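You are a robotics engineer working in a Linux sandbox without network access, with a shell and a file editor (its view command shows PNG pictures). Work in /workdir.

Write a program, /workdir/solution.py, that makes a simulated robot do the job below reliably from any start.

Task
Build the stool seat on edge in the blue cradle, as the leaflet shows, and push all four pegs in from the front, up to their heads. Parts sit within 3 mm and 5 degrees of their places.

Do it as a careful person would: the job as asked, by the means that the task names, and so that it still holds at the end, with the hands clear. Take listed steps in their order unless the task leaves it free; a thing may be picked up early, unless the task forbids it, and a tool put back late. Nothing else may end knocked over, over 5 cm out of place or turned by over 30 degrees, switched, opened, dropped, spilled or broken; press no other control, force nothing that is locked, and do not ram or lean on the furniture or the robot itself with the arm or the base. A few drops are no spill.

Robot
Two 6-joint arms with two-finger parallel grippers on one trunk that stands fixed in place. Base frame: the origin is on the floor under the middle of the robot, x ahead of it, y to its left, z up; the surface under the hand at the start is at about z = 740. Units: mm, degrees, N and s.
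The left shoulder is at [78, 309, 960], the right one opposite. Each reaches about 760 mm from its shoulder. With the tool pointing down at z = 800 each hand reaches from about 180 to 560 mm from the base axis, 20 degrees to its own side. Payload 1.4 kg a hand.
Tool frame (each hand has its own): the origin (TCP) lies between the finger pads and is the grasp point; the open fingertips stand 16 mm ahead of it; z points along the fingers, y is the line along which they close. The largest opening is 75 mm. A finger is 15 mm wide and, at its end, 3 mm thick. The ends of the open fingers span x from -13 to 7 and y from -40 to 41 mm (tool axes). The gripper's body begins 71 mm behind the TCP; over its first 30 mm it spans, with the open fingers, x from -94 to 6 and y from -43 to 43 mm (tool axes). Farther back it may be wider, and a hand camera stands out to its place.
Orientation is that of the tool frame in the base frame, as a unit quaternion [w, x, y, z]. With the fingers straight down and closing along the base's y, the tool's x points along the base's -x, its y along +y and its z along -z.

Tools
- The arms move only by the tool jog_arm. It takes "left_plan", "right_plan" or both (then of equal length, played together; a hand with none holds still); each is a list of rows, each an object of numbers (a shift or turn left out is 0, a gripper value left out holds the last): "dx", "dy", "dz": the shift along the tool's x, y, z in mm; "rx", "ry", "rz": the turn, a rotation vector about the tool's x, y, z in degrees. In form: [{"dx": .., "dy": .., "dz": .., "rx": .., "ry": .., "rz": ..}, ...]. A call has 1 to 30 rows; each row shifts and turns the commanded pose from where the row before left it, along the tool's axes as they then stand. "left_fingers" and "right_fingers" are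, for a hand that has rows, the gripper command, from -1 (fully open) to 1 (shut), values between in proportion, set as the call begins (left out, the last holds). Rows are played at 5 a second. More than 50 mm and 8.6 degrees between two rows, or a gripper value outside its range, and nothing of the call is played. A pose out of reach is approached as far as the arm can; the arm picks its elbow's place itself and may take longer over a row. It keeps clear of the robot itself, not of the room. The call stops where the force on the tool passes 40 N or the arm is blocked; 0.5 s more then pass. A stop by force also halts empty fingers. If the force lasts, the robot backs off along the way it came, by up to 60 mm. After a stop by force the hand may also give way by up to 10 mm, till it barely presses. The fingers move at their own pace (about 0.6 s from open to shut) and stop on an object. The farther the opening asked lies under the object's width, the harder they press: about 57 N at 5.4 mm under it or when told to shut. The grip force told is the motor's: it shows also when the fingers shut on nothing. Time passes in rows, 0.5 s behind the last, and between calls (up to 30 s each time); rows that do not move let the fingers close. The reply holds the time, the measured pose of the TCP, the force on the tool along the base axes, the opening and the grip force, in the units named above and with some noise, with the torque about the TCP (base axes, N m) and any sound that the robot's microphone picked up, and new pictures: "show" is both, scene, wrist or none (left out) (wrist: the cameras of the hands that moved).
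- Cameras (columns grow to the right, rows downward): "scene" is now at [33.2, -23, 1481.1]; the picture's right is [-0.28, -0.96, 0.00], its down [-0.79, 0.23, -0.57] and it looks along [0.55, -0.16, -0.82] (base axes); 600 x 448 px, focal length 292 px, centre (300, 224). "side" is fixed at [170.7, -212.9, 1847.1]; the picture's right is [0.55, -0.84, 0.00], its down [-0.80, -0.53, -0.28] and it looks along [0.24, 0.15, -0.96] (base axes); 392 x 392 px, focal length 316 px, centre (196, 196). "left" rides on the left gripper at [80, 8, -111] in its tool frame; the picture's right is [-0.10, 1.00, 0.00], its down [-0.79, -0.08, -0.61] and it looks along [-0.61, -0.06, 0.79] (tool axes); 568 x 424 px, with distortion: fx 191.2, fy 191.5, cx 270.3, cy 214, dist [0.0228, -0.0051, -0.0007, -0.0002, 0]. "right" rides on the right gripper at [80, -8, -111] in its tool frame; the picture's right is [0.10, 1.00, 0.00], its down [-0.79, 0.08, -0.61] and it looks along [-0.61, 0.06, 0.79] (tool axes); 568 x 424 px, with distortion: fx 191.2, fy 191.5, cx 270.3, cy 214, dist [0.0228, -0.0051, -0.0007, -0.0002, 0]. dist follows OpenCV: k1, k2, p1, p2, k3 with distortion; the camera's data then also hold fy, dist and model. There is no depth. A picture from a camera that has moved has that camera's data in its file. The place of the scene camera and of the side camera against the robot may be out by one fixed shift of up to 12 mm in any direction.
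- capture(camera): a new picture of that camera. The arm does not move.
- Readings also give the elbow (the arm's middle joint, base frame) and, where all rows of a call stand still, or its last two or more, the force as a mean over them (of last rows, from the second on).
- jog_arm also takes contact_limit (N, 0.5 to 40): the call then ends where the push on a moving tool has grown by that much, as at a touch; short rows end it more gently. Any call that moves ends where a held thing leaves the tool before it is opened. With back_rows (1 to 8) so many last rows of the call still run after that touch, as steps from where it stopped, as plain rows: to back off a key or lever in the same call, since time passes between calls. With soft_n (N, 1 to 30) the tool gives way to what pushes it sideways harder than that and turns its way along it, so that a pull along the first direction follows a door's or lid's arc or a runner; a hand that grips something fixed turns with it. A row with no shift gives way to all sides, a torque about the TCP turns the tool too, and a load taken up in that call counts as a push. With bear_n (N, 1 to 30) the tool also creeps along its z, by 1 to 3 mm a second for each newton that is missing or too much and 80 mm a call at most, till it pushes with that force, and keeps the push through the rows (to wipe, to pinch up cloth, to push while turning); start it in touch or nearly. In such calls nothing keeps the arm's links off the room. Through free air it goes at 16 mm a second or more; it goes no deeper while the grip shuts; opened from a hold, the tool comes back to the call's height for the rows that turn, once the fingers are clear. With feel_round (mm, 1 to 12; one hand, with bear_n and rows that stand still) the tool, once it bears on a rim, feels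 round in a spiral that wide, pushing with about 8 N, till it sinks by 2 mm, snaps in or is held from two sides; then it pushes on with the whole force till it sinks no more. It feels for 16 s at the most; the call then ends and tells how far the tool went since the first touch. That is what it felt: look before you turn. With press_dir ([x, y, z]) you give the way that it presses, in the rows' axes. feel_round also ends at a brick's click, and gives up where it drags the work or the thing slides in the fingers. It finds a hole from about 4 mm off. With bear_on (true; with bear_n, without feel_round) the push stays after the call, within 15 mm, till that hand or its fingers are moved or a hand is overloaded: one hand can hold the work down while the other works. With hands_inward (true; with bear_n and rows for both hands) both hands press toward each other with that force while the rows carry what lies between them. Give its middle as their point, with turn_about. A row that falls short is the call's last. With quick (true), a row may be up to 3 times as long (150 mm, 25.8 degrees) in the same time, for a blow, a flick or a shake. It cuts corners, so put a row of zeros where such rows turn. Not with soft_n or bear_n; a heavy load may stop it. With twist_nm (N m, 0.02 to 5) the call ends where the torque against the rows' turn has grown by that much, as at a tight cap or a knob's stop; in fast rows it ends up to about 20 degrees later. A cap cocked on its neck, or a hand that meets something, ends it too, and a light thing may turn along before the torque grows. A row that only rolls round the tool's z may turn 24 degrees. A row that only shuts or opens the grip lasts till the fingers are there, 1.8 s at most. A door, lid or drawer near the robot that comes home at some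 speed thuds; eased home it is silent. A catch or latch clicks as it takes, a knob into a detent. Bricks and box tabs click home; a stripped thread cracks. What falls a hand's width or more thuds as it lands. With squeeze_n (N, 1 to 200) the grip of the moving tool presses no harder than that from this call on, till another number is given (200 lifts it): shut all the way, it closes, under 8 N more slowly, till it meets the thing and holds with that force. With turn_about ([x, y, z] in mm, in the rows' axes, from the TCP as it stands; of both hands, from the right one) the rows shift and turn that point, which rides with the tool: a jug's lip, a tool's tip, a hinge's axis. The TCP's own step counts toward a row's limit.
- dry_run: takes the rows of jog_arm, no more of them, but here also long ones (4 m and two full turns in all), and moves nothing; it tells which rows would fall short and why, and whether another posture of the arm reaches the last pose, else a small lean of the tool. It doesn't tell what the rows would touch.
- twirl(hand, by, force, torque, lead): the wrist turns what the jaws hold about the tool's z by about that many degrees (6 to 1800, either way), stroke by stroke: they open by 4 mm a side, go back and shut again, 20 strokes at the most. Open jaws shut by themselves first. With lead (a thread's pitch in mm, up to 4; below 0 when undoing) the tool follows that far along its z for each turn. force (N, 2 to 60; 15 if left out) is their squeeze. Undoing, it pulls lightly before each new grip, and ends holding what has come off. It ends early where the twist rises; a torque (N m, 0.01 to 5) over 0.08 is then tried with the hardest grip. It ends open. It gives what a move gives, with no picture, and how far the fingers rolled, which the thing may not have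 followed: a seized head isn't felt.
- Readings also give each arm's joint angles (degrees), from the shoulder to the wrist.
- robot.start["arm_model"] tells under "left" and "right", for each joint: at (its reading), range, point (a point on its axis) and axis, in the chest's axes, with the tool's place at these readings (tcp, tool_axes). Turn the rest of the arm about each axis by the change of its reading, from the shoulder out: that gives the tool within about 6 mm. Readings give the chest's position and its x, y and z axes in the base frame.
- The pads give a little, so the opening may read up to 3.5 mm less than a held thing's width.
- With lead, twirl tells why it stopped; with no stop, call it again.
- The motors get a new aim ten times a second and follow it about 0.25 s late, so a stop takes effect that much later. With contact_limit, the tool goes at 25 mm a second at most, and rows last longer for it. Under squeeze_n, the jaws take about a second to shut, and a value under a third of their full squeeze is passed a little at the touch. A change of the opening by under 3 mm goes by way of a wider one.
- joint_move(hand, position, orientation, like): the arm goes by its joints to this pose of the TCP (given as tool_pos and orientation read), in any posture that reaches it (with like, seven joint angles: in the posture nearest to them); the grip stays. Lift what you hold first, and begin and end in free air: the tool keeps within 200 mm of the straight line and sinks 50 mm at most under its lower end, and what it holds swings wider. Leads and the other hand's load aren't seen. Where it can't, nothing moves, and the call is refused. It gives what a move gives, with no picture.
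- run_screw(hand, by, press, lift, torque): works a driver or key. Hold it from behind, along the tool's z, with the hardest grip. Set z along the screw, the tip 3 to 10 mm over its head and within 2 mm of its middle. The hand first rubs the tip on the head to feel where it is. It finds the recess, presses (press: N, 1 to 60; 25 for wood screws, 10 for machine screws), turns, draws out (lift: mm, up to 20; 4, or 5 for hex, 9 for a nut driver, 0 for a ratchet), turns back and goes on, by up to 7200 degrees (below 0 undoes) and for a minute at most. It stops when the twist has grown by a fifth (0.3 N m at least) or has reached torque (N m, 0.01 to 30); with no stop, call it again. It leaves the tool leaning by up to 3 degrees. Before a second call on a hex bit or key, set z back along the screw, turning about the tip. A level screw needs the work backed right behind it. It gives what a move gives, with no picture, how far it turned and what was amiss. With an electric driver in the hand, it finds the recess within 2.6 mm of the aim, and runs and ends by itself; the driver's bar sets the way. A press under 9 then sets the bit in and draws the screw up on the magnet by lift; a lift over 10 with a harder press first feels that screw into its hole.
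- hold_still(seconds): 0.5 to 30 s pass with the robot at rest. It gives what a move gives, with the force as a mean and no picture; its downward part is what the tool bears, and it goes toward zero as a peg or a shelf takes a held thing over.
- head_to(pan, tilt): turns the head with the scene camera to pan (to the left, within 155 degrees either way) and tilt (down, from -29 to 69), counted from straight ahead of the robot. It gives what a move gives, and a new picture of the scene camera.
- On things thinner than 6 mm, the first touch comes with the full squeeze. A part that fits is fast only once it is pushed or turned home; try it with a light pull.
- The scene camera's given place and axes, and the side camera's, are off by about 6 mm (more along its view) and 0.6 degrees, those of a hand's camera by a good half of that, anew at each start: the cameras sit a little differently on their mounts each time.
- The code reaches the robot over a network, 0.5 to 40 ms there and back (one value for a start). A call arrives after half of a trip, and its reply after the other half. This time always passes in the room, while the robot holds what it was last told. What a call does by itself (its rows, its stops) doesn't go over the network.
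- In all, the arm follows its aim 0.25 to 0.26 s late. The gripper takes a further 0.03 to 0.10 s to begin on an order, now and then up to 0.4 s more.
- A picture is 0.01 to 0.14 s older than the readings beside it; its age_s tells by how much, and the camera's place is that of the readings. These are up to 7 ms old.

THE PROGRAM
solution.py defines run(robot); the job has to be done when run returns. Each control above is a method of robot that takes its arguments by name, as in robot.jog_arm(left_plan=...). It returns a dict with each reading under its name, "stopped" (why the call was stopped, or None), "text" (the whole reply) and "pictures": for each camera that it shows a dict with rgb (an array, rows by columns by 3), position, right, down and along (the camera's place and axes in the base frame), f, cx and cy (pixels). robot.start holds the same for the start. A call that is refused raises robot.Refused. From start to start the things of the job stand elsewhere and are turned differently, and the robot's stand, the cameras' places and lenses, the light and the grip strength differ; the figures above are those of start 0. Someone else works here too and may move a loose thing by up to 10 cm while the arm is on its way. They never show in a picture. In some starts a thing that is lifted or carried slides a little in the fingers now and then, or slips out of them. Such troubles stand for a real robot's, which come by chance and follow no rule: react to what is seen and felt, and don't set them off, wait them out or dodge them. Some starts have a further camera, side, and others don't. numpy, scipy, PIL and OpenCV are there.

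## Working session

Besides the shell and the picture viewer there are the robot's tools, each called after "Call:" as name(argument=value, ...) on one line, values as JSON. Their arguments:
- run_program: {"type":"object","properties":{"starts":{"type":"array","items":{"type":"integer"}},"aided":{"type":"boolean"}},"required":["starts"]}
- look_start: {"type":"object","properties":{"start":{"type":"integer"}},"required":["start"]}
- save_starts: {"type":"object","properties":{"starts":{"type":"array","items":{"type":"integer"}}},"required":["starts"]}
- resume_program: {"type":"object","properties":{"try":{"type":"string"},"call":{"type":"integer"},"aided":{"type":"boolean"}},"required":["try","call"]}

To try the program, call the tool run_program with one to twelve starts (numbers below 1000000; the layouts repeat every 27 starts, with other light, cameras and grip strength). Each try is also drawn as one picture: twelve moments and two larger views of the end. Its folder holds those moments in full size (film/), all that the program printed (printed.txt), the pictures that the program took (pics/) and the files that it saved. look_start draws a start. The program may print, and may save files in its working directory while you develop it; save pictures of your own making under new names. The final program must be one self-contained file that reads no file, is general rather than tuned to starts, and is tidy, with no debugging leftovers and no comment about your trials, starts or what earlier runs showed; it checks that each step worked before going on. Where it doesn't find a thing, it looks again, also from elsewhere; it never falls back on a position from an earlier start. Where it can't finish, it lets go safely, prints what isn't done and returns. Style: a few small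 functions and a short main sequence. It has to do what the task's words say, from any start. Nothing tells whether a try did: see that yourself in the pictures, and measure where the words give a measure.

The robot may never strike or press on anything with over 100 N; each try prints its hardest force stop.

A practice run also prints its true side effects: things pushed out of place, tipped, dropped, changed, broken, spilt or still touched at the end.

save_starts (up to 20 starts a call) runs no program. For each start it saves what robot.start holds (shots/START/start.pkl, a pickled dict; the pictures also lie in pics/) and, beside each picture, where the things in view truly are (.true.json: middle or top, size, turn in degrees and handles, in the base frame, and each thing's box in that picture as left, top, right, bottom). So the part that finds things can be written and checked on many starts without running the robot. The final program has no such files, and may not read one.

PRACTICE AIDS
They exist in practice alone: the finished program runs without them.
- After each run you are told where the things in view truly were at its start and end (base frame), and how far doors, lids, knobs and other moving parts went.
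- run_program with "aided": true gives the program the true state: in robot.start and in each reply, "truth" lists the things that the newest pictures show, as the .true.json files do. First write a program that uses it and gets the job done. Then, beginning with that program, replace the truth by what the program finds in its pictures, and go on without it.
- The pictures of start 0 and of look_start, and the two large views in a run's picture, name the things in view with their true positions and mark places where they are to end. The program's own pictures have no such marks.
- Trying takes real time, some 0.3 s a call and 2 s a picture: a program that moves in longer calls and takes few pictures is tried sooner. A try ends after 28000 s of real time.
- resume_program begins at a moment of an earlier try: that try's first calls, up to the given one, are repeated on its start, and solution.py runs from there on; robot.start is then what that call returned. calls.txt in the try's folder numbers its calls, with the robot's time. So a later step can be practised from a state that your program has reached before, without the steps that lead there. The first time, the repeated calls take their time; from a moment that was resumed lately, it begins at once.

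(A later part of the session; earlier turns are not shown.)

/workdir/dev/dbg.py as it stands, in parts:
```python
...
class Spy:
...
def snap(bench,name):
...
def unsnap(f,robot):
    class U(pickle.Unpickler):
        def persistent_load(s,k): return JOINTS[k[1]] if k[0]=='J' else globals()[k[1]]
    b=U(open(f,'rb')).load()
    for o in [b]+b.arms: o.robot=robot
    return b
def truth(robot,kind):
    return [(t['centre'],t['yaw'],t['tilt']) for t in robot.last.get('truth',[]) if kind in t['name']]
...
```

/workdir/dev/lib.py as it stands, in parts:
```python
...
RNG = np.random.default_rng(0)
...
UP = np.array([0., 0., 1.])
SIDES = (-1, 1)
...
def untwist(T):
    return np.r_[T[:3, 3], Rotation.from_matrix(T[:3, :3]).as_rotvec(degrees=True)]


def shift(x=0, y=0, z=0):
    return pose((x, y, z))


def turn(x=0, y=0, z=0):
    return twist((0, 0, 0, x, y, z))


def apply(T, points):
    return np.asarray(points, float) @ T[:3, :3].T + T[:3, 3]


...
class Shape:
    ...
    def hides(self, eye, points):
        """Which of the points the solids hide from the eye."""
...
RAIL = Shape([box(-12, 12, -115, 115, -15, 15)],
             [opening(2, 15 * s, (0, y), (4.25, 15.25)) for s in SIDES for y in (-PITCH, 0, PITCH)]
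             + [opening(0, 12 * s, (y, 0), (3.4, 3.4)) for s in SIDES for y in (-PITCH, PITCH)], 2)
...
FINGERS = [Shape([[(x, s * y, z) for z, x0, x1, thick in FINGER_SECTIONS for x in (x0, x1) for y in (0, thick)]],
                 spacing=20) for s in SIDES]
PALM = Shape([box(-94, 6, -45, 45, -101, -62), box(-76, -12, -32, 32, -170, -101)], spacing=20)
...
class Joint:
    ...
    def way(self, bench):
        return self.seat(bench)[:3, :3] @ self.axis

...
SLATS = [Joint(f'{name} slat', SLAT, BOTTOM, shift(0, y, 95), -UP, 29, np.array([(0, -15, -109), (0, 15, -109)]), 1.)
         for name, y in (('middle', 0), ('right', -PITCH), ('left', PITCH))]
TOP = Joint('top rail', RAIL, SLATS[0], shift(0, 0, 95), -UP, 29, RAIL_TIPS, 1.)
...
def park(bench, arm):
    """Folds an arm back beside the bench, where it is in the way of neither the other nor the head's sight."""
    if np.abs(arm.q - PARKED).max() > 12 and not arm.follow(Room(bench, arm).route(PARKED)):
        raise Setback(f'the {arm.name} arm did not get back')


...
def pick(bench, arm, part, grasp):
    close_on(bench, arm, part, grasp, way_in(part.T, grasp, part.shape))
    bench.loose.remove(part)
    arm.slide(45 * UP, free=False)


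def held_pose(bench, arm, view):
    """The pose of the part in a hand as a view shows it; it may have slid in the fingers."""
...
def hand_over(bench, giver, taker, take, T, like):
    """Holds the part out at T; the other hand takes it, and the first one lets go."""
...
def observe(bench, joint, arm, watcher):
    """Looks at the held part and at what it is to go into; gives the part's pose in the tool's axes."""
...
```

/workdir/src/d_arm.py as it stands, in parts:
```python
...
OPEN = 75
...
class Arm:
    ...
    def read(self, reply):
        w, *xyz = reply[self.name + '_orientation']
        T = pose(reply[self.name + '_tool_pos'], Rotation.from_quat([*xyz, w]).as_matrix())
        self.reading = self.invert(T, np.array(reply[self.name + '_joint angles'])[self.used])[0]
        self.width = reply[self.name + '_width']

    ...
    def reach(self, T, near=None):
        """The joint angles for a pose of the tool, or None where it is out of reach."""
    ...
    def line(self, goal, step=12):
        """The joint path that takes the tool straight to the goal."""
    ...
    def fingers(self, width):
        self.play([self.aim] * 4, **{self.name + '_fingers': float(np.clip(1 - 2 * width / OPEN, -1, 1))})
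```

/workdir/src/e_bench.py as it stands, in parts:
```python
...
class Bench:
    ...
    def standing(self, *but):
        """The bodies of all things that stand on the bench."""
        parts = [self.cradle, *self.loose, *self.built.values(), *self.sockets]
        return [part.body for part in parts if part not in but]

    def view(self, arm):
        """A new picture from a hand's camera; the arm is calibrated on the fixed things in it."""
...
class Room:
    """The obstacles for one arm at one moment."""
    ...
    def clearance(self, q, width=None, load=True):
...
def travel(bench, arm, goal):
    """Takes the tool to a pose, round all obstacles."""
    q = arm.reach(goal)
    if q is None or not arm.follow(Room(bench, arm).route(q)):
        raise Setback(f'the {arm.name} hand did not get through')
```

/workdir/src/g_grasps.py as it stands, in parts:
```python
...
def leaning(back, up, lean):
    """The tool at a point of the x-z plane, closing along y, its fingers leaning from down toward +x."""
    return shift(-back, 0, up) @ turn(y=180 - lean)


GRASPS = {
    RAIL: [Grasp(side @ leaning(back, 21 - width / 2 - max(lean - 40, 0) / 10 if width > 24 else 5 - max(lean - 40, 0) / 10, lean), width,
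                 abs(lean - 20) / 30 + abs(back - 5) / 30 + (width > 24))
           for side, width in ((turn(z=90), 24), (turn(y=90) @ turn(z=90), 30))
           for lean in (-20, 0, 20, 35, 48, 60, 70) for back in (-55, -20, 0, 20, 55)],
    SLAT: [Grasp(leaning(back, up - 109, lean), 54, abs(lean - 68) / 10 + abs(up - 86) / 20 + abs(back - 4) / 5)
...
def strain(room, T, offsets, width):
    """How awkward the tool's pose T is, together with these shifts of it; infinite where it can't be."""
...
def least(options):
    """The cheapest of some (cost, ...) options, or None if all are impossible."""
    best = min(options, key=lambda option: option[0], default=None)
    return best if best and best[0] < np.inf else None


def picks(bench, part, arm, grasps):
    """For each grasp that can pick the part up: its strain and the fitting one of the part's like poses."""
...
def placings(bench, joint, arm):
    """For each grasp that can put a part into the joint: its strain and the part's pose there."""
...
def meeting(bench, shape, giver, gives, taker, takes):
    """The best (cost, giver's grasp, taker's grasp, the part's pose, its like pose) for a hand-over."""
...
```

```bash
cd /workdir && cat src/e_bench.py src/f_joints.py src/g_grasps.py src/h_steps.py
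```

```text
# ---------------------------------------------------------------- what stands on the bench

BOARD = 9  # the parts boards' height over the table


class Part:
    """A thing with its pose T in the world and that pose's covariance in its own axes."""

    def __init__(self, shape, T, cov=spread(8, 4)):
        self.shape, self.T, self.cov = shape, T, cov

    @property
    def body(self):
        return self.shape, self.T


class Bench:
    """The robot and all that is known of its workplace."""

    def __init__(self, robot):
        self.robot = robot
        self.arms = [Arm(robot, name) for name in ('left', 'right')]
        self.cradle, self.loose, self.built, self.sockets = None, [], {}, []

    def other(self, arm):
        return self.arms[arm is self.arms[0]]

    def standing(self, *but):
        """The bodies of all things that stand on the bench."""
        parts = [self.cradle, *self.loose, *self.built.values(), *self.sockets]
        return [part.body for part in parts if part not in but]

    def view(self, arm):
        """A new picture from a hand's camera; the arm is calibrated on the fixed things in it."""
        reply = self.robot.jog_arm(**{arm.name + '_plan': [{}]}, show='wrist')
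        arm.read(reply)
        view = View(reply['pictures'][arm.name])
        view.arm = arm  #dbg
        fixed = [self.cradle, *self.built.values()]
        self.mount_view(arm, view)
        others = self.standing(*fixed) + self.loads()
        view.fit = Fit(view, [part.body for part in fixed], arm.T, arm.doubt(), others)
        if view.fit.weight > 40 and view.fit.quality > .5:
            arm.calibrate(view.fit)
            self.mount_view(arm, view)
        note(view, 'fixed', view.fit, [part.body for part in fixed], others)  #dbg
        return view

    def mount_view(self, arm, view):
        view.T = arm.T @ arm.mount
        view.blockers = [body for a in self.arms for T in [a.T] for body in
                         [(PALM, T), *((finger, T @ shift(y=s * a.width / 2)) for s, finger in zip(SIDES, FINGERS))]]

    def loads(self, but=None):
        return [(arm.held.shape, arm.T @ arm.grip) for arm in self.arms if arm.held and arm is not but]

    def refit(self, view, part, cov, T=None):
        """Updates a part's pose from a view, if it shows there about where it is expected."""
        T = part.T if T is None else T
        fit = Fit(view, [(part.shape, T)], T, cov, self.standing(part) + self.loads())
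        note(view, 'part', fit, [(part.shape, fit.move @ T)], self.standing(part) + self.loads())  #dbg
        if fit.weight > 8 and fit.quality > .45:
            part.T, part.cov = fit.move @ T, fit.cov
            return True
        return False


class Room:
    """The obstacles for one arm at one moment."""

    def __init__(self, bench, arm, more=(), floor=BOARD, but=(), alone=False):
        self.arm, self.cradle = arm, bench.cradle.T
        blocks = [(T, bounds) for shape, T in [*bench.standing(*but), *more] for bounds in shape.bounds]
        blocks += [(self.cradle, [(-2000, -2000, -500), (2000, 2000, floor)]),  # the table
                   (self.cradle, [(175, -230, 0), (900, 230, 290)]),  # the leaflet
                   (self.cradle, [(340, -2000, 0), (900, 2000, 2000)]),  # the wall
                   (EYE, [(-200, -400, 840), (140, 400, 930)]), (EYE, [(-200, -90, 840), (70, 90, 1600)])]  # the trunk
        self.frames = np.array([inv(T @ shift(*np.mean(bounds, 0))) for T, bounds in blocks])
        self.halves = np.array([np.ptp(bounds, axis=0) / 2 for _, bounds in blocks])
        other = bench.other(arm)
        self.balls = None if alone else other.balls(other.q, load=other.held not in but)

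    def clearance(self, q, width=None, load=True):
        balls = self.arm.balls(q, width, load, fine=True)
        local = np.abs(self.frames[:, :3, :3] @ balls[:, :3].T + self.frames[:, :3, 3:]) - self.halves[..., None]
        gaps = norm(local.clip(0), axis=1) + local.max(1).clip(None, 0) - balls[:, 3]
        if self.balls is None:
            return gaps.min()
        balls = self.arm.balls(q, width, load)
        apart = norm(balls[:, None, :3] - self.balls[:, :3], axis=2) - balls[:, 3:] - self.balls[:, 3]
        return min(gaps.min(), apart.min() - 10)

    def steps(self, a, b, length):
        ends = [self.arm.place(q)[:3, 3] for q in (a, (a + b) / 2, b)]
        count = int(max(norm(np.diff(ends, axis=0), axis=1).sum() / length, np.abs(b - a).max() * 6 / length)) + 1
        return np.linspace(a, b, count + 1)[1:]

    def route(self, goal, margin=25):
        """A free joint path to the goal; it may be tighter than the margin only near its ends."""
        start = self.arm.q
        ends = [(self.arm.place(q)[:3, 3], self.clearance(q) - 2) for q in (start, goal)]

        def free(a, b):
            for q in RNG.permutation(self.steps(a, b, 18)):
                here = self.arm.place(q)[:3, 3]
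                if self.clearance(q) < min(margin, *(gap + .2 * norm(here - end) for end, gap in ends)):
                    return False
            return True

        if free(start, goal):
            return self.steps(start, goal, 35)
        trees = [[[start]], [[goal]]]
        for attempt in range(600):
            via = start + (goal - start) * RNG.random() + RNG.normal(size=6) * min(40, 8 + attempt / 4) - (0, 8, 0, 0, 0, 0)
            if self.arm.leeway(via) < 0 or self.clearance(via) < margin:
                continue
            legs = [next((path + [via] for path in tree[:1] + sorted(tree[1:], key=lambda p: norm(p[-1] - via))[:2]
                          if free(path[-1], via)), None) for tree in trees]
            if all(legs):
                path = legs[0] + legs[1][-2::-1]
                return np.vstack([self.steps(a, b, 35) for a, b in zip(path, path[1:])])
            for tree, leg in zip(trees, legs):
                tree += [leg] if leg else []
        raise Setback(f'no free way for the {self.arm.name} hand')


def travel(bench, arm, goal):
    """Takes the tool to a pose, round all obstacles."""
    q = arm.reach(goal)
    if q is None or not arm.follow(Room(bench, arm).route(q)):
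        raise Setback(f'the {arm.name} hand did not get through')


# ---------------------------------------------------------------- the stool

class Joint:
    """Where a part goes: its pose in its host, the way it is pushed in, how deep, and its leading points."""

    def __init__(self, name, shape, host, T, axis, depth, tips, play):
        self.name, self.shape, self.host, self.T = name, shape, host, T
        self.axis, self.depth, self.tips, self.play = np.array(axis, float), depth, tips, play

    def seat(self, bench):
        return (bench.built[self.host] if self.host else bench.cradle).T @ self.T

    def way(self, bench):
        return self.seat(bench)[:3, :3] @ self.axis

    def offset(self, bench, T):
        """How far a part at T still has to go in, and how far its leading points are off to the side."""
        off = apply(inv(self.seat(bench)) @ T, self.tips) - self.tips
        togo = -off @ self.axis
        return togo.mean(), np.abs(off + togo[:, None] * self.axis).max()


RAIL_TIPS = np.array([(0, -PITCH - 15, -15), (0, PITCH + 15, -15)])
BOTTOM = Joint('bottom rail', RAIL, None, shift(0, 0, 49), -UP, 27, RAIL_TIPS, 1.8)
SLATS = [Joint(f'{name} slat', SLAT, BOTTOM, shift(0, y, 95), -UP, 29, np.array([(0, -15, -109), (0, 15, -109)]), 1.)
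         for name, y in (('middle', 0), ('right', -PITCH), ('left', PITCH))]
TOP = Joint('top rail', RAIL, SLATS[0], shift(0, 0, 95), -UP, 29, RAIL_TIPS, 1.)
PEGS = [Joint(f'{name} peg of the {rail.name}', PEG, rail, shift(-11.3, y, 0), (1, 0, 0), 23.2, np.array([(22.5, 0, 0)]), 1.)
        for rail in (BOTTOM, TOP) for name, y in (('right', -PITCH), ('left', PITCH))]
JOINTS = [BOTTOM, *SLATS, TOP, *PEGS]


# ---------------------------------------------------------------- choosing grasps

class Grasp:
    """A pose T of the tool in a part's axes, the width it holds and how little it is liked."""

    def __init__(self, T, width, cost):
        self.T, self.width, self.cost = T, width, cost


def leaning(back, up, lean):
    """The tool at a point of the x-z plane, closing along y, its fingers leaning from down toward +x."""
    return shift(-back, 0, up) @ turn(y=180 - lean)


GRASPS = {
    RAIL: [Grasp(side @ leaning(back, 21 - width / 2 - max(lean - 40, 0) / 10 if width > 24 else 5 - max(lean - 40, 0) / 10, lean), width,
                 abs(lean - 20) / 30 + abs(back - 5) / 30 + (width > 24))
           for side, width in ((turn(z=90), 24), (turn(y=90) @ turn(z=90), 30))
           for lean in (-20, 0, 20, 35, 48, 60, 70) for back in (-55, -20, 0, 20, 55)],
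    SLAT: [Grasp(leaning(back, up - 109, lean), 54, abs(lean - 68) / 10 + abs(up - 86) / 20 + abs(back - 4) / 5)
           for lean, up in ((68, 86), (63, 84), (68, 96), (74, 98)) for back in (4, 8, 12.5)],
    PEG: [Grasp(leaning(22, up, lean), 14, abs(lean - 45) / 8) for lean, up in ((45, 9.5), (38, 10.5), (52, 8.5))],
}


def way_in(part_T, grasp, shape):
    """The direction in which the open hand comes up to a part."""
    if shape is SLAT and abs(part_T[2, 2]) > .7:
        return (part_T @ grasp.T)[:3, 2]
    return -UP


def strain(room, T, offsets, width):
    """How awkward the tool's pose T is, together with these shifts of it; infinite where it can't be."""
    q, worst = None, 0
    for offset in [np.zeros(3), *offsets]:
        q = room.arm.reach(shift(*offset) @ T, q)
        gap = -1 if q is None else room.clearance(q, width, load=False)
        if gap < 0:
            return np.inf
        worst = max(worst, max(0, 25 - room.arm.leeway(q)) / 10 + max(0, 45 - q[2]) / 20 + max(0, 3 - gap) / 3)
    return worst


def least(options):
    """The cheapest of some (cost, ...) options, or None if all are impossible."""
    best = min(options, key=lambda option: option[0], default=None)
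    return best if best and best[0] < np.inf else None


def picks(bench, part, arm, grasps):
    """For each grasp that can pick the part up: its strain and the fitting one of the part's like poses."""
    foot = apply(inv(bench.cradle.T) @ part.T, part.shape.points)[:, 2].min()
    room = Room(bench, arm, floor=min(BOARD, foot), alone=True)
    found = {grasp: least((strain(room, T @ grasp.T, (-60 * way_in(T, grasp, part.shape), 45 * UP), gape(grasp)), T)
                          for T in part.T @ SYMMETRIES[part.shape] if (T @ grasp.T)[2, 2] < -.15) for grasp in grasps}
    return {grasp: best for grasp, best in found.items() if best}


def placings(bench, joint, arm):
    """For each grasp that can put a part into the joint: its strain and the part's pose there."""
    seat = joint.seat(bench)
    room = Room(bench, arm, more=[(joint.shape, seat)], floor=0, alone=True)
    back = -(joint.depth + 12) * joint.way(bench)
    found = {grasp: least((strain(room, seat @ S @ grasp.T, [back], grasp.width + 6), S)
                          for S in SYMMETRIES[joint.shape] if (seat @ S @ grasp.T)[2, 2] < -.15)
             for grasp in GRASPS[joint.shape]}
    return {grasp: best for grasp, best in found.items() if best}


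def gape(grasp):
    return min(OPEN, grasp.width + 26)


def meeting(bench, shape, giver, gives, taker, takes):
    """The best (cost, giver's grasp, taker's grasp, the part's pose, its like pose) for a hand-over."""
    options = []
    rooms = [Room(bench, arm, alone=True) for arm in (giver, taker)]
    pairs = [(gives[give] + takes[take], give, take, S) for give in gives for take in takes for S in SYMMETRIES[shape]
             if hands_apart(giver, give.T, gape(give), taker, S @ take.T, gape(take))]
    for cost, give, take, S in sorted(pairs, key=lambda pair: pair[0])[:12]:
        for _ in range(40):
            pointing = turn(z=RNG.uniform(10, 70) * np.sign(-giver.pivots[0, 1])) @ turn(y=RNG.uniform(100, 170))
            T = shift(*RNG.uniform((330, -90, 960), (430, 90, 1100))) @ pointing @ turn(z=RNG.uniform(-120, 120)) @ inv(give.T)
            total = cost + strain(rooms[1], T @ S @ take.T, [-60 * (T @ S @ take.T)[:3, 2]], gape(take))
            if total < np.inf:
                options.append((total + strain(rooms[0], T @ give.T, [-50 * (T @ give.T)[:3, 2]], gape(give)), give, take, T, S))
    return least(options)


def hands_apart(a, A, width_a, b, B, width_b):
    """Whether two hands at these poses keep clear of each other."""
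    one, two = a.hand_balls(width_a, A)[:, None], b.hand_balls(width_b, B)
    return (norm(one[..., :3] - two[:, :3], axis=2) - one[..., 3] - two[:, 3]).min() > 12


# ---------------------------------------------------------------- picking and handing over

PARKED = np.array([-38, 4, 96, 78, 90, -30])


def park(bench, arm):
    """Folds an arm back beside the bench, where it is in the way of neither the other nor the head's sight."""
    if np.abs(arm.q - PARKED).max() > 12 and not arm.follow(Room(bench, arm).route(PARKED)):
        raise Setback(f'the {arm.name} arm did not get back')


def study_cradle(bench, arm):
    """Calibrates an arm: its camera's mount on its own fingers, its joints on the cradle."""
    mounts = []
    for height, lean, heading, roll in ((210, 25, 1, 0), (130, 45, .3, 25), (150, 30, .8, -40), (100, 55, .7, 0)):
        towards = bench.cradle.T[:2, 3] - arm.pivots[0, :2]
        facing = shift(*bench.cradle.T[:3, 3]) @ turn(z=heading * np.degrees(np.arctan2(towards[1], towards[0])))
        T = next((T for back in (50, 90, 20, 130, 170, 210) for T in [facing @ leaning(back, height, lean) @ turn(z=roll)]
                  if strain(Room(bench, arm, floor=60), T, [], OPEN) < 2), None)
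        if T is not None:
            travel(bench, arm, T)
            bench.view(arm)


def fit_mount(arm, picture):
    """Corrects the camera's place on the hand by where it sees the fingers."""
    view = View(picture)
    view.T = arm.mount
    fingers = Shape([], [((FINGER_OUTLINE + (0, arm.width / 2, 0)) * (1, s, 1), (1, 0, 0)) for s in SIDES], 1.5)
    fit = Fit(view, [(fingers, EYE)], arm.mount, spread(4, .3), guesses=400)
    print('mount', arm.name, fit.twist.round(1), round(fit.quality, 2))  #dbg
    if fit.quality > .55:
        arm.mount = inv(fit.move) @ arm.mount


def sight(bench, arm, part, doubt):
    """Looks at a part that is to be picked."""
    if not bench.refit(bench.view(arm), part, part.cov + doubt):
        raise Setback('the part is not where it was')


def close_on(bench, arm, part, grasp, way):
    """Brings the open hand round a part, guided by its camera, and shuts it."""
    arm.fingers(gape(grasp))
    for back, doubt in ((90, spread(6, 2)), (40, spread(1.5, .5))):
        T = next((T for k in (1, .7, .5) for T in [shift(*-k * back * way) @ part.T @ grasp.T]
                  if strain(Room(bench, arm), T, [], arm.width) < np.inf), None)
        if T is None:
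            raise Setback('the part cannot be reached')
        travel(bench, arm, T)
        sight(bench, arm, part, doubt)
    for _ in range(3):
        arm.settle(part.T @ grasp.T, way)
        sight(bench, arm, part, spread(.8, .3))
        miss = untwist(inv(part.T @ grasp.T) @ arm.T)
        print('  miss', miss.round(1))  #dbg
        if norm(miss[:3]) < (1.8 if part.shape is PEG else 2.5) and norm(miss[3:]) < 2:
            break
    arm.fingers(0)
    if not -5 < arm.width - grasp.width < 2.5:
        raise Setback(f'the fingers closed to {arm.width:.0f} mm, not on the part')
    arm.held, arm.grip, arm.grip_cov = part, between_pads(inv(arm.T) @ part.T), spread(1.5, .6, 1.5, 2.5, 1, 1)


def between_pads(grip):
    """A part's pose in the tool's axes once the pads have centred and squared it."""
    normal = grip[:3, np.argmax(np.abs(grip[1, :3]))]
    grip = turn(*np.degrees(np.cross(normal * np.sign(normal[1]), (0, 1, 0)))) @ grip
    return shift(y=-grip[1, 3]) @ grip


def pick(bench, arm, part, grasp):
    close_on(bench, arm, part, grasp, way_in(part.T, grasp, part.shape))
    bench.loose.remove(part)
    arm.slide(45 * UP, free=False)


def held_pose(bench, arm, view):
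    """The pose of the part in a hand as a view shows it; it may have slid in the fingers."""
    part, T = arm.held, arm.T
    for cov in (arm.grip_cov, arm.grip_cov + spread(6, 1, 6, 1, 8, 1)):
        fit = Fit(view, [(part.shape, T @ arm.grip)], T, cov, bench.standing())
        note(view, 'held', fit, [(part.shape, fit.move @ T @ arm.grip)], bench.standing())  #dbg
        if fit.weight > 8 and fit.quality > .5:
            part.T = fit.move @ T @ arm.grip
            if cov is not arm.grip_cov:
                arm.grip = inv(T) @ part.T
            return part.T
    raise Setback('the part is not to be seen in the hand')


def hand_over(bench, giver, taker, take, T, like):
    """Holds the part out at T; the other hand takes it, and the first one lets go."""
    part = giver.held
    travel(bench, giver, T @ inv(giver.grip))
    part.T, part.cov = held_pose(bench, giver, bench.view(giver)) @ like, spread(4, 1.5)
    giver.held = None
    bench.loose.append(part)
    try:
        close_on(bench, taker, part, take, (part.T @ take.T)[:3, 2])
    finally:
        bench.loose.remove(part)
        giver.held, giver.grip = part, inv(giver.T) @ part.T
    giver.held = None
    giver.fingers(giver.width + 30)
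    giver.slide(-50 * giver.T[:3, 2])


# ---------------------------------------------------------------- putting in

def observe(bench, joint, arm, watcher):
    """Looks at the held part and at what it is to go into; gives the part's pose in the tool's axes."""
    view = bench.view(watcher or arm)
    if joint.host:
        host = bench.built[joint.host]
        bench.refit(view, host, spread(.8, .4))
    return inv(arm.T) @ held_pose(bench, arm, view)


def line_up(bench, joint, arm, watcher=None, gap=2.5):
    """Brings the held part's leading end to rest right before its opening."""
    way = joint.way(bench)
    grip = observe(bench, joint, arm, watcher)
    for attempt in range(7):
        arm.settle(shift(*-(joint.depth + gap + (4 if attempt == 0 else 0)) * way) @ joint.seat(bench) @ inv(grip), way)
        grip = observe(bench, joint, arm, watcher)
        togo, aside = joint.offset(bench, arm.T @ grip)
        print(f'  {joint.name}: gap {togo - joint.depth:.1f} aside {aside:.1f}', untwist(inv(joint.seat(bench)) @ arm.T @ grip).round(1))  #dbg
        if aside < joint.play and togo - joint.depth < gap + 2:
            break
    return grip
```

```bash
cd /workdir && cat dev/dbg.py dev/x1.py dev/x2.py dev/fake.py dev/replay.py dev/build.py tmp/plan.py tmp/truth.py tmp/mont.py tmp/crop.py; ls runs runs/012_start1 | head -60
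```

```text
import sys,pickle,os,time,atexit
np.set_printoptions(suppress=True,precision=2,linewidth=200)
DBG=dict(n=0,log=[],verbose=True)
def note(view,what,fit,bodies,others):
    if not hasattr(view,'im'):
        DBG['n']+=1;view.n=DBG['n'];view.lines=0
        view.im=(255*cv2.resize(view.image[...,::-1],None,fx=2.5,fy=2.5,interpolation=cv2.INTER_CUBIC).clip(0,1)**.85).astype(np.uint8)
    nm={id(s):n for n,s in dict(RAIL=RAIL,SLAT=SLAT,PEG=PEG,CRADLE=CRADLE,SOCKET=SOCKET,PALM=PALM,F0=FINGERS[0],F1=FINGERS[1]).items()};enc=lambda B:[(nm.get(id(s)),T) for s,T in B]
    a=getattr(view,'arm',None)
    rec=dict(n=view.n,what=what,T=view.T,focal=view.focal,centre=view.centre,dist=view.distortion,bodies=enc(bodies),others=enc(others),blockers=enc(view.blockers),q=fit.quality,w=fit.weight,twist=fit.twist,cov=fit.cov)
    if view.lines==0: rec['jpg']=cv2.imencode('.png',view.raw)[1]
    if a: rec.update(arm=a.name,reading=a.reading,side=a.side,aim=a.aim,mount=a.mount,load=a.held is not None)
    pickle.dump(rec,open('views.pkl','ab'))
    col=dict(fixed=(0,255,0),part=(255,0,255),held=(255,0,0)).get(what,(0,0,255))
    for u in outline(view,bodies,others)[1]: cv2.circle(view.im,tuple(np.round(((u+.5)*2.5-.5)*16).astype(int)),12,col,-1,cv2.LINE_AA,4)
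    t=f'{what} q{fit.quality:.2f} w{fit.weight:.0f} {fit.twist.round(1)}'
    cv2.putText(view.im,f'{view.n} '+t,(8,view.im.shape[0]-12-24*view.lines),0,.7,col,2);view.lines+=1
    os.makedirs('ov',exist_ok=True);cv2.imwrite(f'ov/{view.n:03d}.jpg',view.im,[1,90])
    open('fits.txt','a').write(f'{view.n} {t}\n')
def jlog(a,path,run,free):
    e=a.q-path[-1];J=a.chain(a.q)[2]
    pickle.dump(dict(arm=a.name,q=a.q,lead=a.aim-a.reading,side=a.side,run=run,free=free,e=e,n=len(path),last=path[-1]-path[-2] if len(path)>1 else 0*e,load=a.held is not None),open('joints.pkl','ab'))
    open('fits.txt','a').write(f'     {a.name[0]} e={e.round(2)} side={a.side.astype(int)} run={run.round(1)} -> {(a.T[:3,:3]@(J@e)[:3]).round(1)}\n')
class Spy:
    def __init__(s,r): s.r=r;s.start=r.start;s.Refused=r.Refused;s.n=0;s.last=r.start
    def __getattr__(s,k):
        f=getattr(s.r,k)
        def g(**a):
            o=f(**a);s.n+=1;s.last=o
            open('fits.txt','a').write(f'  call {s.n} {k} t={o.get("t")} {o.get("stopped") or ""} {[x for x in o if "sound" in x or "reach" in x or "hear" in x]} w={o.get("left_width")},{o.get("right_width")}\n')
            return o
        return g
def snap(bench,name):
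    r=bench.robot
    for o in [bench]+bench.arms: o.robot=None
    names={id(j):i for i,j in enumerate(JOINTS)};sh={id(s):n for n,s in dict(RAIL=RAIL,SLAT=SLAT,PEG=PEG,CRADLE=CRADLE,SOCKET=SOCKET).items()}
    class P(pickle.Pickler):
        def persistent_id(s,o): return ('J',names[id(o)]) if id(o) in names else ('S',sh[id(o)]) if id(o) in sh else ('C',o.__name__) if o is Bench or o is Arm or o is Part else None
    P(open(f'snap_{name}.pkl','wb')).dump(bench)
    for o in [bench]+bench.arms: o.robot=r
    print('SNAP',name,'call',r.n)
def unsnap(f,robot):
    class U(pickle.Unpickler):
        def persistent_load(s,k): return JOINTS[k[1]] if k[0]=='J' else globals()[k[1]]
    b=U(open(f,'rb')).load()
    for o in [b]+b.arms: o.robot=robot
    return b
def truth(robot,kind):
    return [(t['centre'],t['yaw'],t['tilt']) for t in robot.last.get('truth',[]) if kind in t['name']]
def aided_bench(robot,s):
    sys.path.insert(0,'/workdir/tmp');from truth import things
    b=Bench(robot)
    for t in things(s):
        k=t['name'].split()[-1];T=shift(*t['centre'])@turn(z=t['yaw']+90)
        if k=='cradle': b.cradle=Part(CRADLE,shift(0,0,-30)@T)
        if k in('rail','slat','peg'): b.loose.append(Part(dict(rail=RAIL,slat=SLAT,peg=PEG)[k],T,spread(3,1.5)))
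    b.sockets=[Part(SOCKET,p.T) for p in b.loose if p.shape is SLAT]
    return b
def choose(b,j):
    opts=[];P={a:placings(b,j,a) for a in b.arms}
    for p in [p for p in b.loose if p.shape is j.shape]:
        for a in b.arms:
            for g,(c,T) in picks(b,p,a,P[a]).items(): opts.append((c+P[a][g][0]+g.cost,p,a,g,T,P[a][g][1]))
    return least(opts)
def fetch(b,j,o=None):
    c,p,a,g,T,S=o or choose(b,j);print(j.name,round(c,1),a.name,g.T[:3,3],p.T[:3,3])
    park(b,b.other(a));p.T=T;pick(b,a,p,g)
    a.grip=a.grip@inv(S)
    held_pose(b,a,b.view(a));print('  grip change',untwist(inv(a.T@a.grip)@p.T).round(1))
    travel(b,a,shift(*-(j.depth+25)*j.way(b))@j.seat(b)@inv(a.grip))
    return a
def run(robot):
    robot=Spy(robot);b=aided_bench(robot,1)
    for a in b.arms: fit_mount(a,robot.start['pictures'][a.name])
    for a in b.arms:
        park(b,b.other(a));study_cradle(b,a);print(a.errors[OFFSET],a.errors[BACKLASH],a.errors[SAG],a.errors[BASE],a.bias,a.drag)
    snap(b,'cal')
    j=BOTTOM;a=fetch(b,j);snap(b,'rail')
    grip=line_up(b,j,a);way=j.way(b)
    for d in(8,10,12,6):
        a.follow(a.line(shift(*d*way)@a.T,3),free=False)
        grip=observe(b,j,a,None);print('push',untwist(inv(j.seat(b))@a.T@grip).round(1),robot.last[a.name+'_ft_force'],truth(robot,'rail'))
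    a.fingers(a.width+14);p=a.held;a.held=None;a.slide(60*UP)
    b.refit(b.view(a),p,spread(2,1));print('seat',untwist(inv(j.seat(b))@p.T),truth(robot,'rail'));b.built[j]=p
    snap(b,'bottom')
def run(robot):
    robot=Spy(robot);b=unsnap('/workdir/runs/010_start1/snap_bottom.pkl',robot)
    for a in b.arms: a.errors[BASE]+=[-.7,0,4.8]
    b.built[BOTTOM].T=BOTTOM.seat(b)
    for j in SLATS:
        a=fetch(b,j);snap(b,j.name.split()[0])
        grip=line_up(b,j,a);way=j.way(b)
        for d in(8,10,12,6):
            a.follow(a.line(shift(*d*way)@a.T,3),free=False)
            grip=observe(b,j,a,None);print('push',untwist(inv(j.seat(b))@a.T@grip).round(1),robot.last[a.name+'_ft_force'],[t for t in truth(robot,'slat') if t[0][1]<150][-1:])
        a.fingers(a.width+8);p=a.held;a.held=None;a.slide(-60*a.T[:3,2])
        b.built[j]=p;b.refit(b.view(a),p,spread(3,1));print('seat',untwist(inv(j.seat(b))@p.T))
    snap(b,'slats')
import sys,pickle,time; sys.path[:0]=['/workdir/dev','/workdir/tmp']
from lib import *
from truth import things
np.set_printoptions(suppress=True,precision=1,linewidth=200)
CR={8:(507,-20),9:(557,-70),10:(507,-70),11:(507,30),15:(507,80),16:(507,-70),17:(507,-20),18:(507,-20),19:(507,-70),21:(507,80),22:(557,30),26:(507,80)}
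def true_parts(s):
    out=[];cr=None
    for t in things(s):
        k=t['name'].split()[-1];T=shift(*t['centre'])@turn(z=t['yaw']+90)
        if k=='cradle': cr=shift(0,0,-30)@T
        if k=='rail': out.append(Part(RAIL,T@turn(y=90*(t['tilt']>45))))
        if k=='slat': out.append(Part(SLAT,T))
        if k=='peg': out.append(Part(PEG,T))
    return Part(CRADLE,cr if cr is not None else shift(*CR[s],740)),out
def fake(s):
    class R: start=pickle.load(open(f'/workdir/shots/{s}/start.pkl','rb'))
    b=Bench(R);b.cradle,b.loose=true_parts(s);b.sockets=[Part(SOCKET,p.T) for p in b.loose if p.shape is SLAT]
    return b
import sys,pickle,time; sys.path[:0]=['/workdir/dev','/workdir/tmp']
import lib
from lib import *
from mont import mont
np.set_printoptions(suppress=True,precision=2,linewidth=200)
SH=dict(RAIL=RAIL,SLAT=SLAT,PEG=PEG,CRADLE=CRADLE,SOCKET=SOCKET,PALM=PALM,F0=FINGERS[0],F1=FINGERS[1])
def loadall(f):
    out=[];h=open(f,'rb')
    while True:
        try: out.append(pickle.load(h))
        except EOFError: return out
def records(run,want=lambda r:True):
    raw={};out=[]
    for r in loadall(f'/workdir/runs/{run}/views.pkl'):
        if 'jpg' in r: raw[r['n']]=r['jpg']
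        if not want(r): continue
        T=r['T'];v=View(dict(rgb=cv2.imdecode(raw[r['n']],1),position=T[:3,3],right=T[:3,0],down=T[:3,1],along=T[:3,2],f=r['focal'][0],fy=r['focal'][1],cx=r['centre'][0],cy=r['centre'][1],dist=r['dist']))
        r['names']=[n for n,T in r['bodies']];r['run']=run
        for k in('bodies','others','blockers'): r[k]=[(SH[n],T) for n,T in r[k] if n]
        v.blockers=r['blockers'];r['view']=v;out.append(r)
    return out
def draw(v,bodies,others=(),s=3,im=None,col=(0,255,0),crop=None):
    if im is None: im=(255*cv2.resize(v.image[...,::-1],None,fx=s,fy=s,interpolation=cv2.INTER_CUBIC).clip(0,1)**.85).astype(np.uint8)
    px=outline(v,bodies,others)[1]
    for u in px: cv2.circle(im,tuple(np.round(((u+.5)*s-.5)*16).astype(int)),12,col,-1,cv2.LINE_AA,4)
    if crop:
        c=np.clip((px.mean(0)*s).astype(int),crop,np.array(im.shape[1::-1])-crop);im=im[c[1]-crop:c[1]+crop,c[0]-crop:c[0]+crop]
    return im
import glob,sys
src=''.join(open(f).read() for f in sorted(glob.glob('/workdir/src/[a-y]_*.py')))
if len(sys.argv)>1 and sys.argv[1]=='final':
    src=''.join(l for l in src.splitlines(True) if not l.rstrip().endswith('#dbg'))
    open('/workdir/solution.py','w').write(src)
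else:
    open('/workdir/dev/lib.py','w').write(src)
    open('/workdir/solution.py','w').write(src+''.join('\n'+open('/workdir/dev/'+f+'.py').read() for f in sys.argv[1:]))
import sys; sys.path[:0]=['dev']
from fake import *
def gd(g): 
    z=g.T[:3,2];return f'{g.T[:3,3]}/{g.width}/{np.degrees(np.arccos(np.clip(-z[2] if g.width!=30 else -z[0],-1,1))):.0f}'
for s in map(int,sys.argv[1:]):
    b=fake(s);print('start',s,b.cradle.T[:2,3])
    for j in JOINTS:
        t=time.time();opts=[];P={a:placings(b,j,a) for a in b.arms}
        parts=sorted([p for p in b.loose if p.shape is j.shape],key=lambda p:(inv(b.cradle.T)@p.T)[0,3])
        for p in parts:
            for a in b.arms:
                for g,(c,T) in picks(b,p,a,P[a]).items(): opts.append((c+P[a][g][0]+g.cost,p,a,g))
        o=least(opts)
        if o: print(' ',j.name,round(o[0],1),o[2].name,gd(o[3]),o[1].T[:2,3],round(time.time()-t,1));p=o[1]
        else:
            print(' ',j.name,'no direct; placings',{a.name:len(P[a]) for a in b.arms});p=parts[0]
            for a in b.arms:
                gives={g:c+g.cost for g,(c,T) in picks(b,p,a,GRASPS[j.shape]).items()};takes={g:c+g.cost for g,(c,S) in P[b.other(a)].items()}
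                m=meeting(b,j.shape,a,gives,b.other(a),takes)
                if m: print('     giver',a.name,round(m[0],1),gd(m[1]),gd(m[2]),m[3][:3,3],round(time.time()-t,1))
        b.loose.remove(p);b.built[j]=Part(j.shape,j.seat(b))
import json,glob,pickle
def things(s):
    seen={}
    for f in sorted(glob.glob(f'/workdir/shots/{s}/pics/*.true.json')):
        for t in json.load(open(f))['things']: seen[(t['name'],tuple(t['centre']))]=t
    return [t for k,t in sorted(seen.items())]
if __name__=='__main__':
    for s in range(27):
        print(s,' | '.join(f"{t['name'].split()[-1][:2]} {t['centre'][0]:.0f},{t['centre'][1]:.0f},{t['yaw']+90:.0f}" for t in things(s) if t['name'].split()[-1] in('cradle','rail','slat','peg')))
import sys,cv2,numpy as np
def mont(files,out,cols,scale=1,labels=None):
    ims=[cv2.imread(f) if isinstance(f,str) else f for f in files]
    ims=[cv2.resize(i,None,fx=scale,fy=scale,interpolation=cv2.INTER_CUBIC if scale>1 else cv2.INTER_AREA) for i in ims]
    h=max(i.shape[0] for i in ims);w=max(i.shape[1] for i in ims)
    rows=(len(ims)+cols-1)//cols
    M=np.zeros((rows*h,cols*w,3),np.uint8)
    for k,i in enumerate(ims):
        M[k//cols*h:k//cols*h+i.shape[0],k%cols*w:k%cols*w+i.shape[1]]=i
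        if labels: cv2.putText(M,str(labels[k]),(k%cols*w+4,k//cols*h+16),0,0.55,(0,255,0),2)
    cv2.imwrite(out,M)
if __name__=='__main__':
    mont(sys.argv[4:],sys.argv[1],int(sys.argv[2]),float(sys.argv[3]),[f.split('/')[-1] for f in sys.argv[4:]])
import sys,cv2,numpy as np
def crop(f,x0,y0,x1,y1,s,gain=1.0,flip=False,grid=True):
    im=cv2.imread(f) if isinstance(f,str) else f
    M=np.array([[s,0,-(x0-0.5)*s-0.5],[0,s,-(y0-0.5)*s-0.5]],float)
    o=cv2.warpAffine(im,M,(int((x1-x0)*s),int((y1-y0)*s)),flags=cv2.INTER_CUBIC)
    o=(255*(o/255.)**(1/gain)).astype(np.uint8)
    if grid:
        for x in range((x0+19)//20*20,x1,20):
            X=int((x-x0+.5)*s);cv2.line(o,(X,0),(X,8),(0,255,0),1);cv2.putText(o,str(x),(X+2,18),0,0.4,(0,255,0),1)
        for y in range((y0+19)//20*20,y1,20):
            Y=int((y-y0+.5)*s);cv2.line(o,(0,Y),(8,Y),(0,255,0),1);cv2.putText(o,str(y),(10,Y+4),0,0.4,(0,255,0),1)
    return o[::-1,::-1].copy() if flip else o
runs:
003_start1
004_start9
005_start9
006_start9
007_start9
008_start8
008_start9
009_start1
010_start1
011_start1
012_start1

runs/012_start1:
calls.txt
film
film.png
fits.txt
joints.pkl
ov
pics
printed.txt
snap_left.pkl
snap_middle.pkl
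snap_right.pkl
snap_slats.pkl
solution.py
views.pkl
```

View /workdir/start0/pics/000_scene.png

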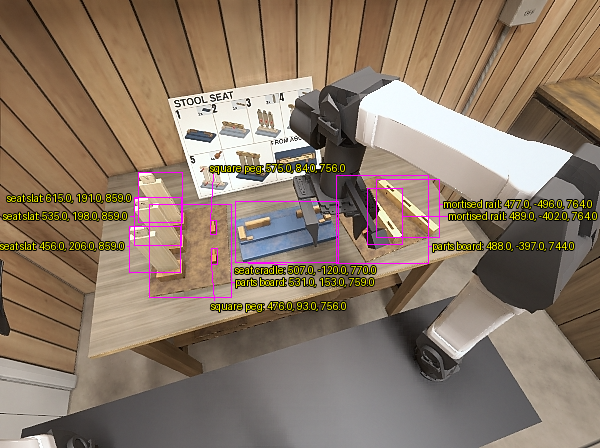

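```bash
cd /workdir && tail -5 runs/012_start1/calls.txt && cat runs/012_start1/printed.txt | tail -60 && ls runs/012_start1/film && python3 dev/build.py && python3 tmp/plan.py 1
```

```text
138 247.3 s jog_arm
139 248.1 s jog_arm
140 250.3 s jog_arm
141 252.5 s jog_arm
142 253.2 s jog_arm
middle slat 2.8 left [ -4.   0. -25.] [431. 316. 859.]
  miss [-0.2 -0.9  0.7 -0.3 -0.1 -0.4]
  grip change [ 4.2 -0.2  0.8  0.9  2.   1.5]
SNAP middle call 12
  middle slat: gap 8.4 aside 1.6 [-1.8 -1.  37.4 -0.1 -0.1  0.1]
  middle slat: gap 2.6 aside 2.3 [-0.4  0.  31.6  0.1  0.7  2.2]
  middle slat: gap 2.2 aside 1.5 [ 1.5 -0.5 31.2  0.2 -0.   0.1]
  middle slat: gap 2.9 aside 0.5 [ 0.7 -0.3 31.9 -0.1  0.4 -0.4]
push [-1.9 -0.3 27.2 -0.2 -1.5  0.3] [-0.2, -0.6, 4.3] []
push [-5.1 -1.6 26.9  0.6 -4.  -0.6] [-3.7, 0.4, 7.3] []
push [-4.5 -2.2 26.7  1.1 -3.5 -0.9] [-4.3, 0.0, 8.3] []
push [-6.1 -2.1 26.8  1.1 -4.1 -1.1] [-0.9, -0.3, 6.5] []
seat [-6.06 -2.05 26.77  1.11 -4.05 -1.14]
right slat 4.7 left [-12.5   0.  -11. ] [511. 326. 859.]
  miss [ 0.6  0.3  5.1  0.  -1.2 -0.1]
  miss [ 0.5  1.2  2.1  0.2 -0.1 -0.3]
  grip change [ 0.1 -1.4  0.6  0.  -1.3 -1.6]
SNAP right call 46
  right slat: gap 5.0 aside 0.6 [ 0.5 -0.1 34.  -0.2  0.2  1.4]
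  right slat: gap -1.2 aside 1.2 [ 1.5  0.3 27.8  0.3  0.2  0.3]
  right slat: gap -1.2 aside 0.5 [-0.3  0.7 27.8 -0.1 -0.1  0.5]
push [-0.3  0.7 26.6 -0.4 -0.6  0.6] [-0.4, -0.6, 2.3] []
push [-0.5  1.1 26.4 -0.8 -1.2  1.9] [-2.2, -1.1, 5.7] []
push [-1.8  1.6 26.3 -1.2 -1.7  1. ] [-2.9, 0.7, 6.2] []
push [-2.8  1.9 26.6 -1.4 -1.9  1.1] [-1.4, -1.6, 5.4] []
seat [-2.79  1.94 26.57 -1.4  -1.92  1.05]
left slat 1.6 left [ -8.   0. -23.] [590. 335. 859.]
  miss [-2.1  0.1  1.5  0.1 -1.6 -0.2]
  miss [-1.1  0.4  1.3 -0.1 -0.9 -0.4]
  grip change [ 0.8  0.  -0.2  0.3  0.8  0.3]
SNAP left call 78
  left slat: gap 6.8 aside 3.9 [ 0.1  2.7 35.7  0.7 -0.2  1.7]
  left slat: gap 0.4 aside 0.2 [ 0.1  0.  29.4 -0.  -0.  -0.3]
push [-0.6 -0.3 27.2  0.1 -0.2  0.9] [-2.4, 1.1, 6.5] []
push [-2.7 -0.2 26.7 -0.1 -1.7  1.7] [-4.7, 0.9, 7.0] []
push [-3.6 -0.1 20.9 -0.  -1.9  3.1] [-0.5, -0.3, 5.0] []
push [-4.1  0.2 18.4 -0.2 -2.1  3.3] [-1.2, -0.2, 4.5] []
seat [-4.05  0.19 18.39 -0.21 -2.07  3.28]
SNAP slats call 94
00_91s.png
01_104s.png
02_110s.png
03_126s.png
04_134s.png
05_150s.png
06_159s.png
07_185s.png
08_195s.png
09_219s.png
10_231s.png
11_253s.png
start 1 [507. -20.]
  bottom rail 0.7 right [ -0. -20.   5.]/24/20 [ 514. -384.] 0.4
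  middle slat 2.7 left [ -4.   0. -25.]/54/63 [431. 316.] 0.4
  right slat 1.7 left [ -4.   0. -23.]/54/68 [511. 326.] 0.3
  left slat 0.8 left [ -8.   0. -23.]/54/68 [590. 335.] 0.2
  top rail 4.2 right [ -0.  -20.    4.2]/24/48 [ 481. -316.] 0.3
  right peg of the bottom rail 0.7 left [-22.    0.    9.5]/14/45 [573. 222.] 0.0
  left peg of the bottom rail 0.7 left [-22.    0.    9.5]/14/45 [474. 211.] 0.0
  right peg of the top rail 0.7 right [-22.    0.    9.5]/14/45 [ 448. -237.] 0.0
  left peg of the top rail 0.7 right [-22.    0.    9.5]/14/45 [ 546. -258.] 0.0
```

View /workdir/runs/012_start1/film.png

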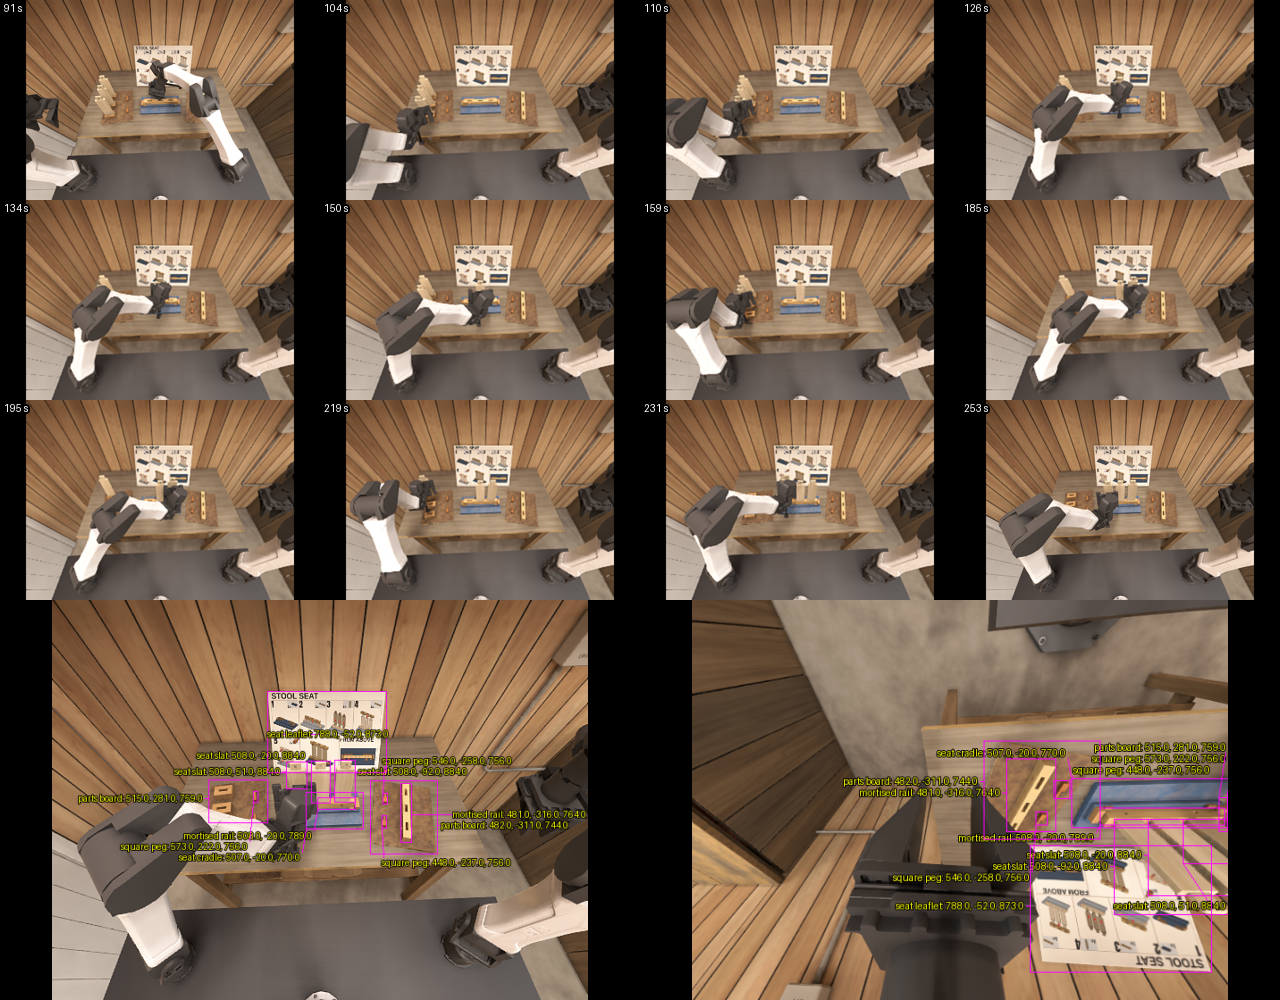

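```bash
cd /workdir && python3 - <<'E'
import re
s=open('src/g_grasps.py').read()
s+='''

def vantage(bench, arm, points, sight, distance=170, keep_off=()):
    """A tool pose from which the hand's camera has the points in plain view, about along the sight line."""
    spot, room, options = np.mean(points, 0), Room(bench, arm), []
    heading = np.degrees(np.arctan2(*(spot - arm.pivots[0])[1::-1]))
    for _ in range(1500):
        R = turn(z=heading + RNG.normal() * 30) @ leaning(0, 0, RNG.uniform(-10, 100)) @ turn(z=RNG.normal() * 25)
        x, y, far = RNG.normal() * .3, RNG.uniform(-.6, .1), RNG.uniform(1, 2)
        ray = (R @ arm.mount)[:3, :3] @ (x, y, 1) / norm((x, y, 1))
        T = shift(*spot - far * distance * ray - (R @ arm.mount)[:3, 3]) @ R
        options.append((4 * norm(ray - sight / norm(sight)) + 3 * (far - 1) + 2 * np.hypot(x, y + .2), T))
    blockers, best = bench.standing() + bench.hands(), (np.inf, None)
    for cost, T in sorted(options, key=lambda option: option[0]):
        if cost > best[0]:
            break
        q, eye = arm.reach(T), (T @ arm.mount)[:3, 3]
        if q is not None and room.clearance(q) > 20:
            hidden = np.any([shape.hides(apply(inv(P), eye), apply(inv(P), points)) for shape, P in blockers], 0)
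            best = least([best, (cost + strain(room, T, [], OPEN) + 6 * hidden.mean(), T)])
    return best[1]
'''
open('src/g_grasps.py','w').write(s)
s=open('src/e_bench.py').read()
s=s.replace('''        view.T = arm.T @ arm.mount
        view.blockers = [body for a in self.arms for T in [a.T] for body in
                         [(PALM, T), *((finger, T @ shift(y=s * a.width / 2)) for s, finger in zip(SIDES, FINGERS))]]
''','''        view.T, view.blockers = arm.T @ arm.mount, self.hands()

    def hands(self):
        return [body for a in self.arms for T in [a.T] for body in
                [(PALM, T), *((finger, T @ shift(y=s * a.width / 2)) for s, finger in zip(SIDES, FINGERS))]]
''')
open('src/e_bench.py','w').write(s)
E
cat > dev/x3.py <<'E'
def run(robot):
    robot=Spy(robot);b=unsnap('/workdir/runs/012_start1/snap_slats.pkl',robot)
    for j in SLATS: b.built[j].T=j.seat(b)
    j=TOP;L,R=b.arms;p=[p for p in b.loose if p.shape is RAIL][0]
    park(b,L)
    P=placings(b,j,L);K=picks(b,p,R,GRASPS[RAIL])
    c,give,take,T,like=meeting(b,RAIL,R,{g:c+g.cost for g,(c,_) in K.items()},L,{g:c+g.cost for g,(c,S) in P.items()})
    print(c,untwist(give.T),untwist(take.T),T)
    p.T=K[give][1];pick(b,R,p,give)
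    held_pose(b,R,b.view(R));print('  grip change',untwist(inv(R.T@R.grip)@p.T).round(1))
    snap(b,'picked')
    hand_over(b,R,L,take,T,like)
    L.grip=L.grip@inv(P[take][1])
    held_pose(b,L,b.view(L));print('  grip change',untwist(inv(L.T@L.grip)@p.T).round(1));L.grip=inv(L.T)@p.T
    park(b,R)
    travel(b,L,shift(*-(j.depth+25)*j.way(b))@j.seat(b)@inv(L.grip))
    seat=j.seat(b)
    V=vantage(b,R,apply(seat,[(-13,y,z) for y in(-87,0,87) for z in (0,20,40)]),seat[:3,0]+.15*UP,190);print(V)
    R.fingers(OPEN);travel(b,R,V)
    snap(b,'top')
    for w in (None,R):
        g=observe(b,j,L,w);print(untwist(inv(j.seat(b))@L.T@g).round(1),truth(robot,'rail'))
E
python3 dev/build.py dbg x3
```

```text
(no output)
```

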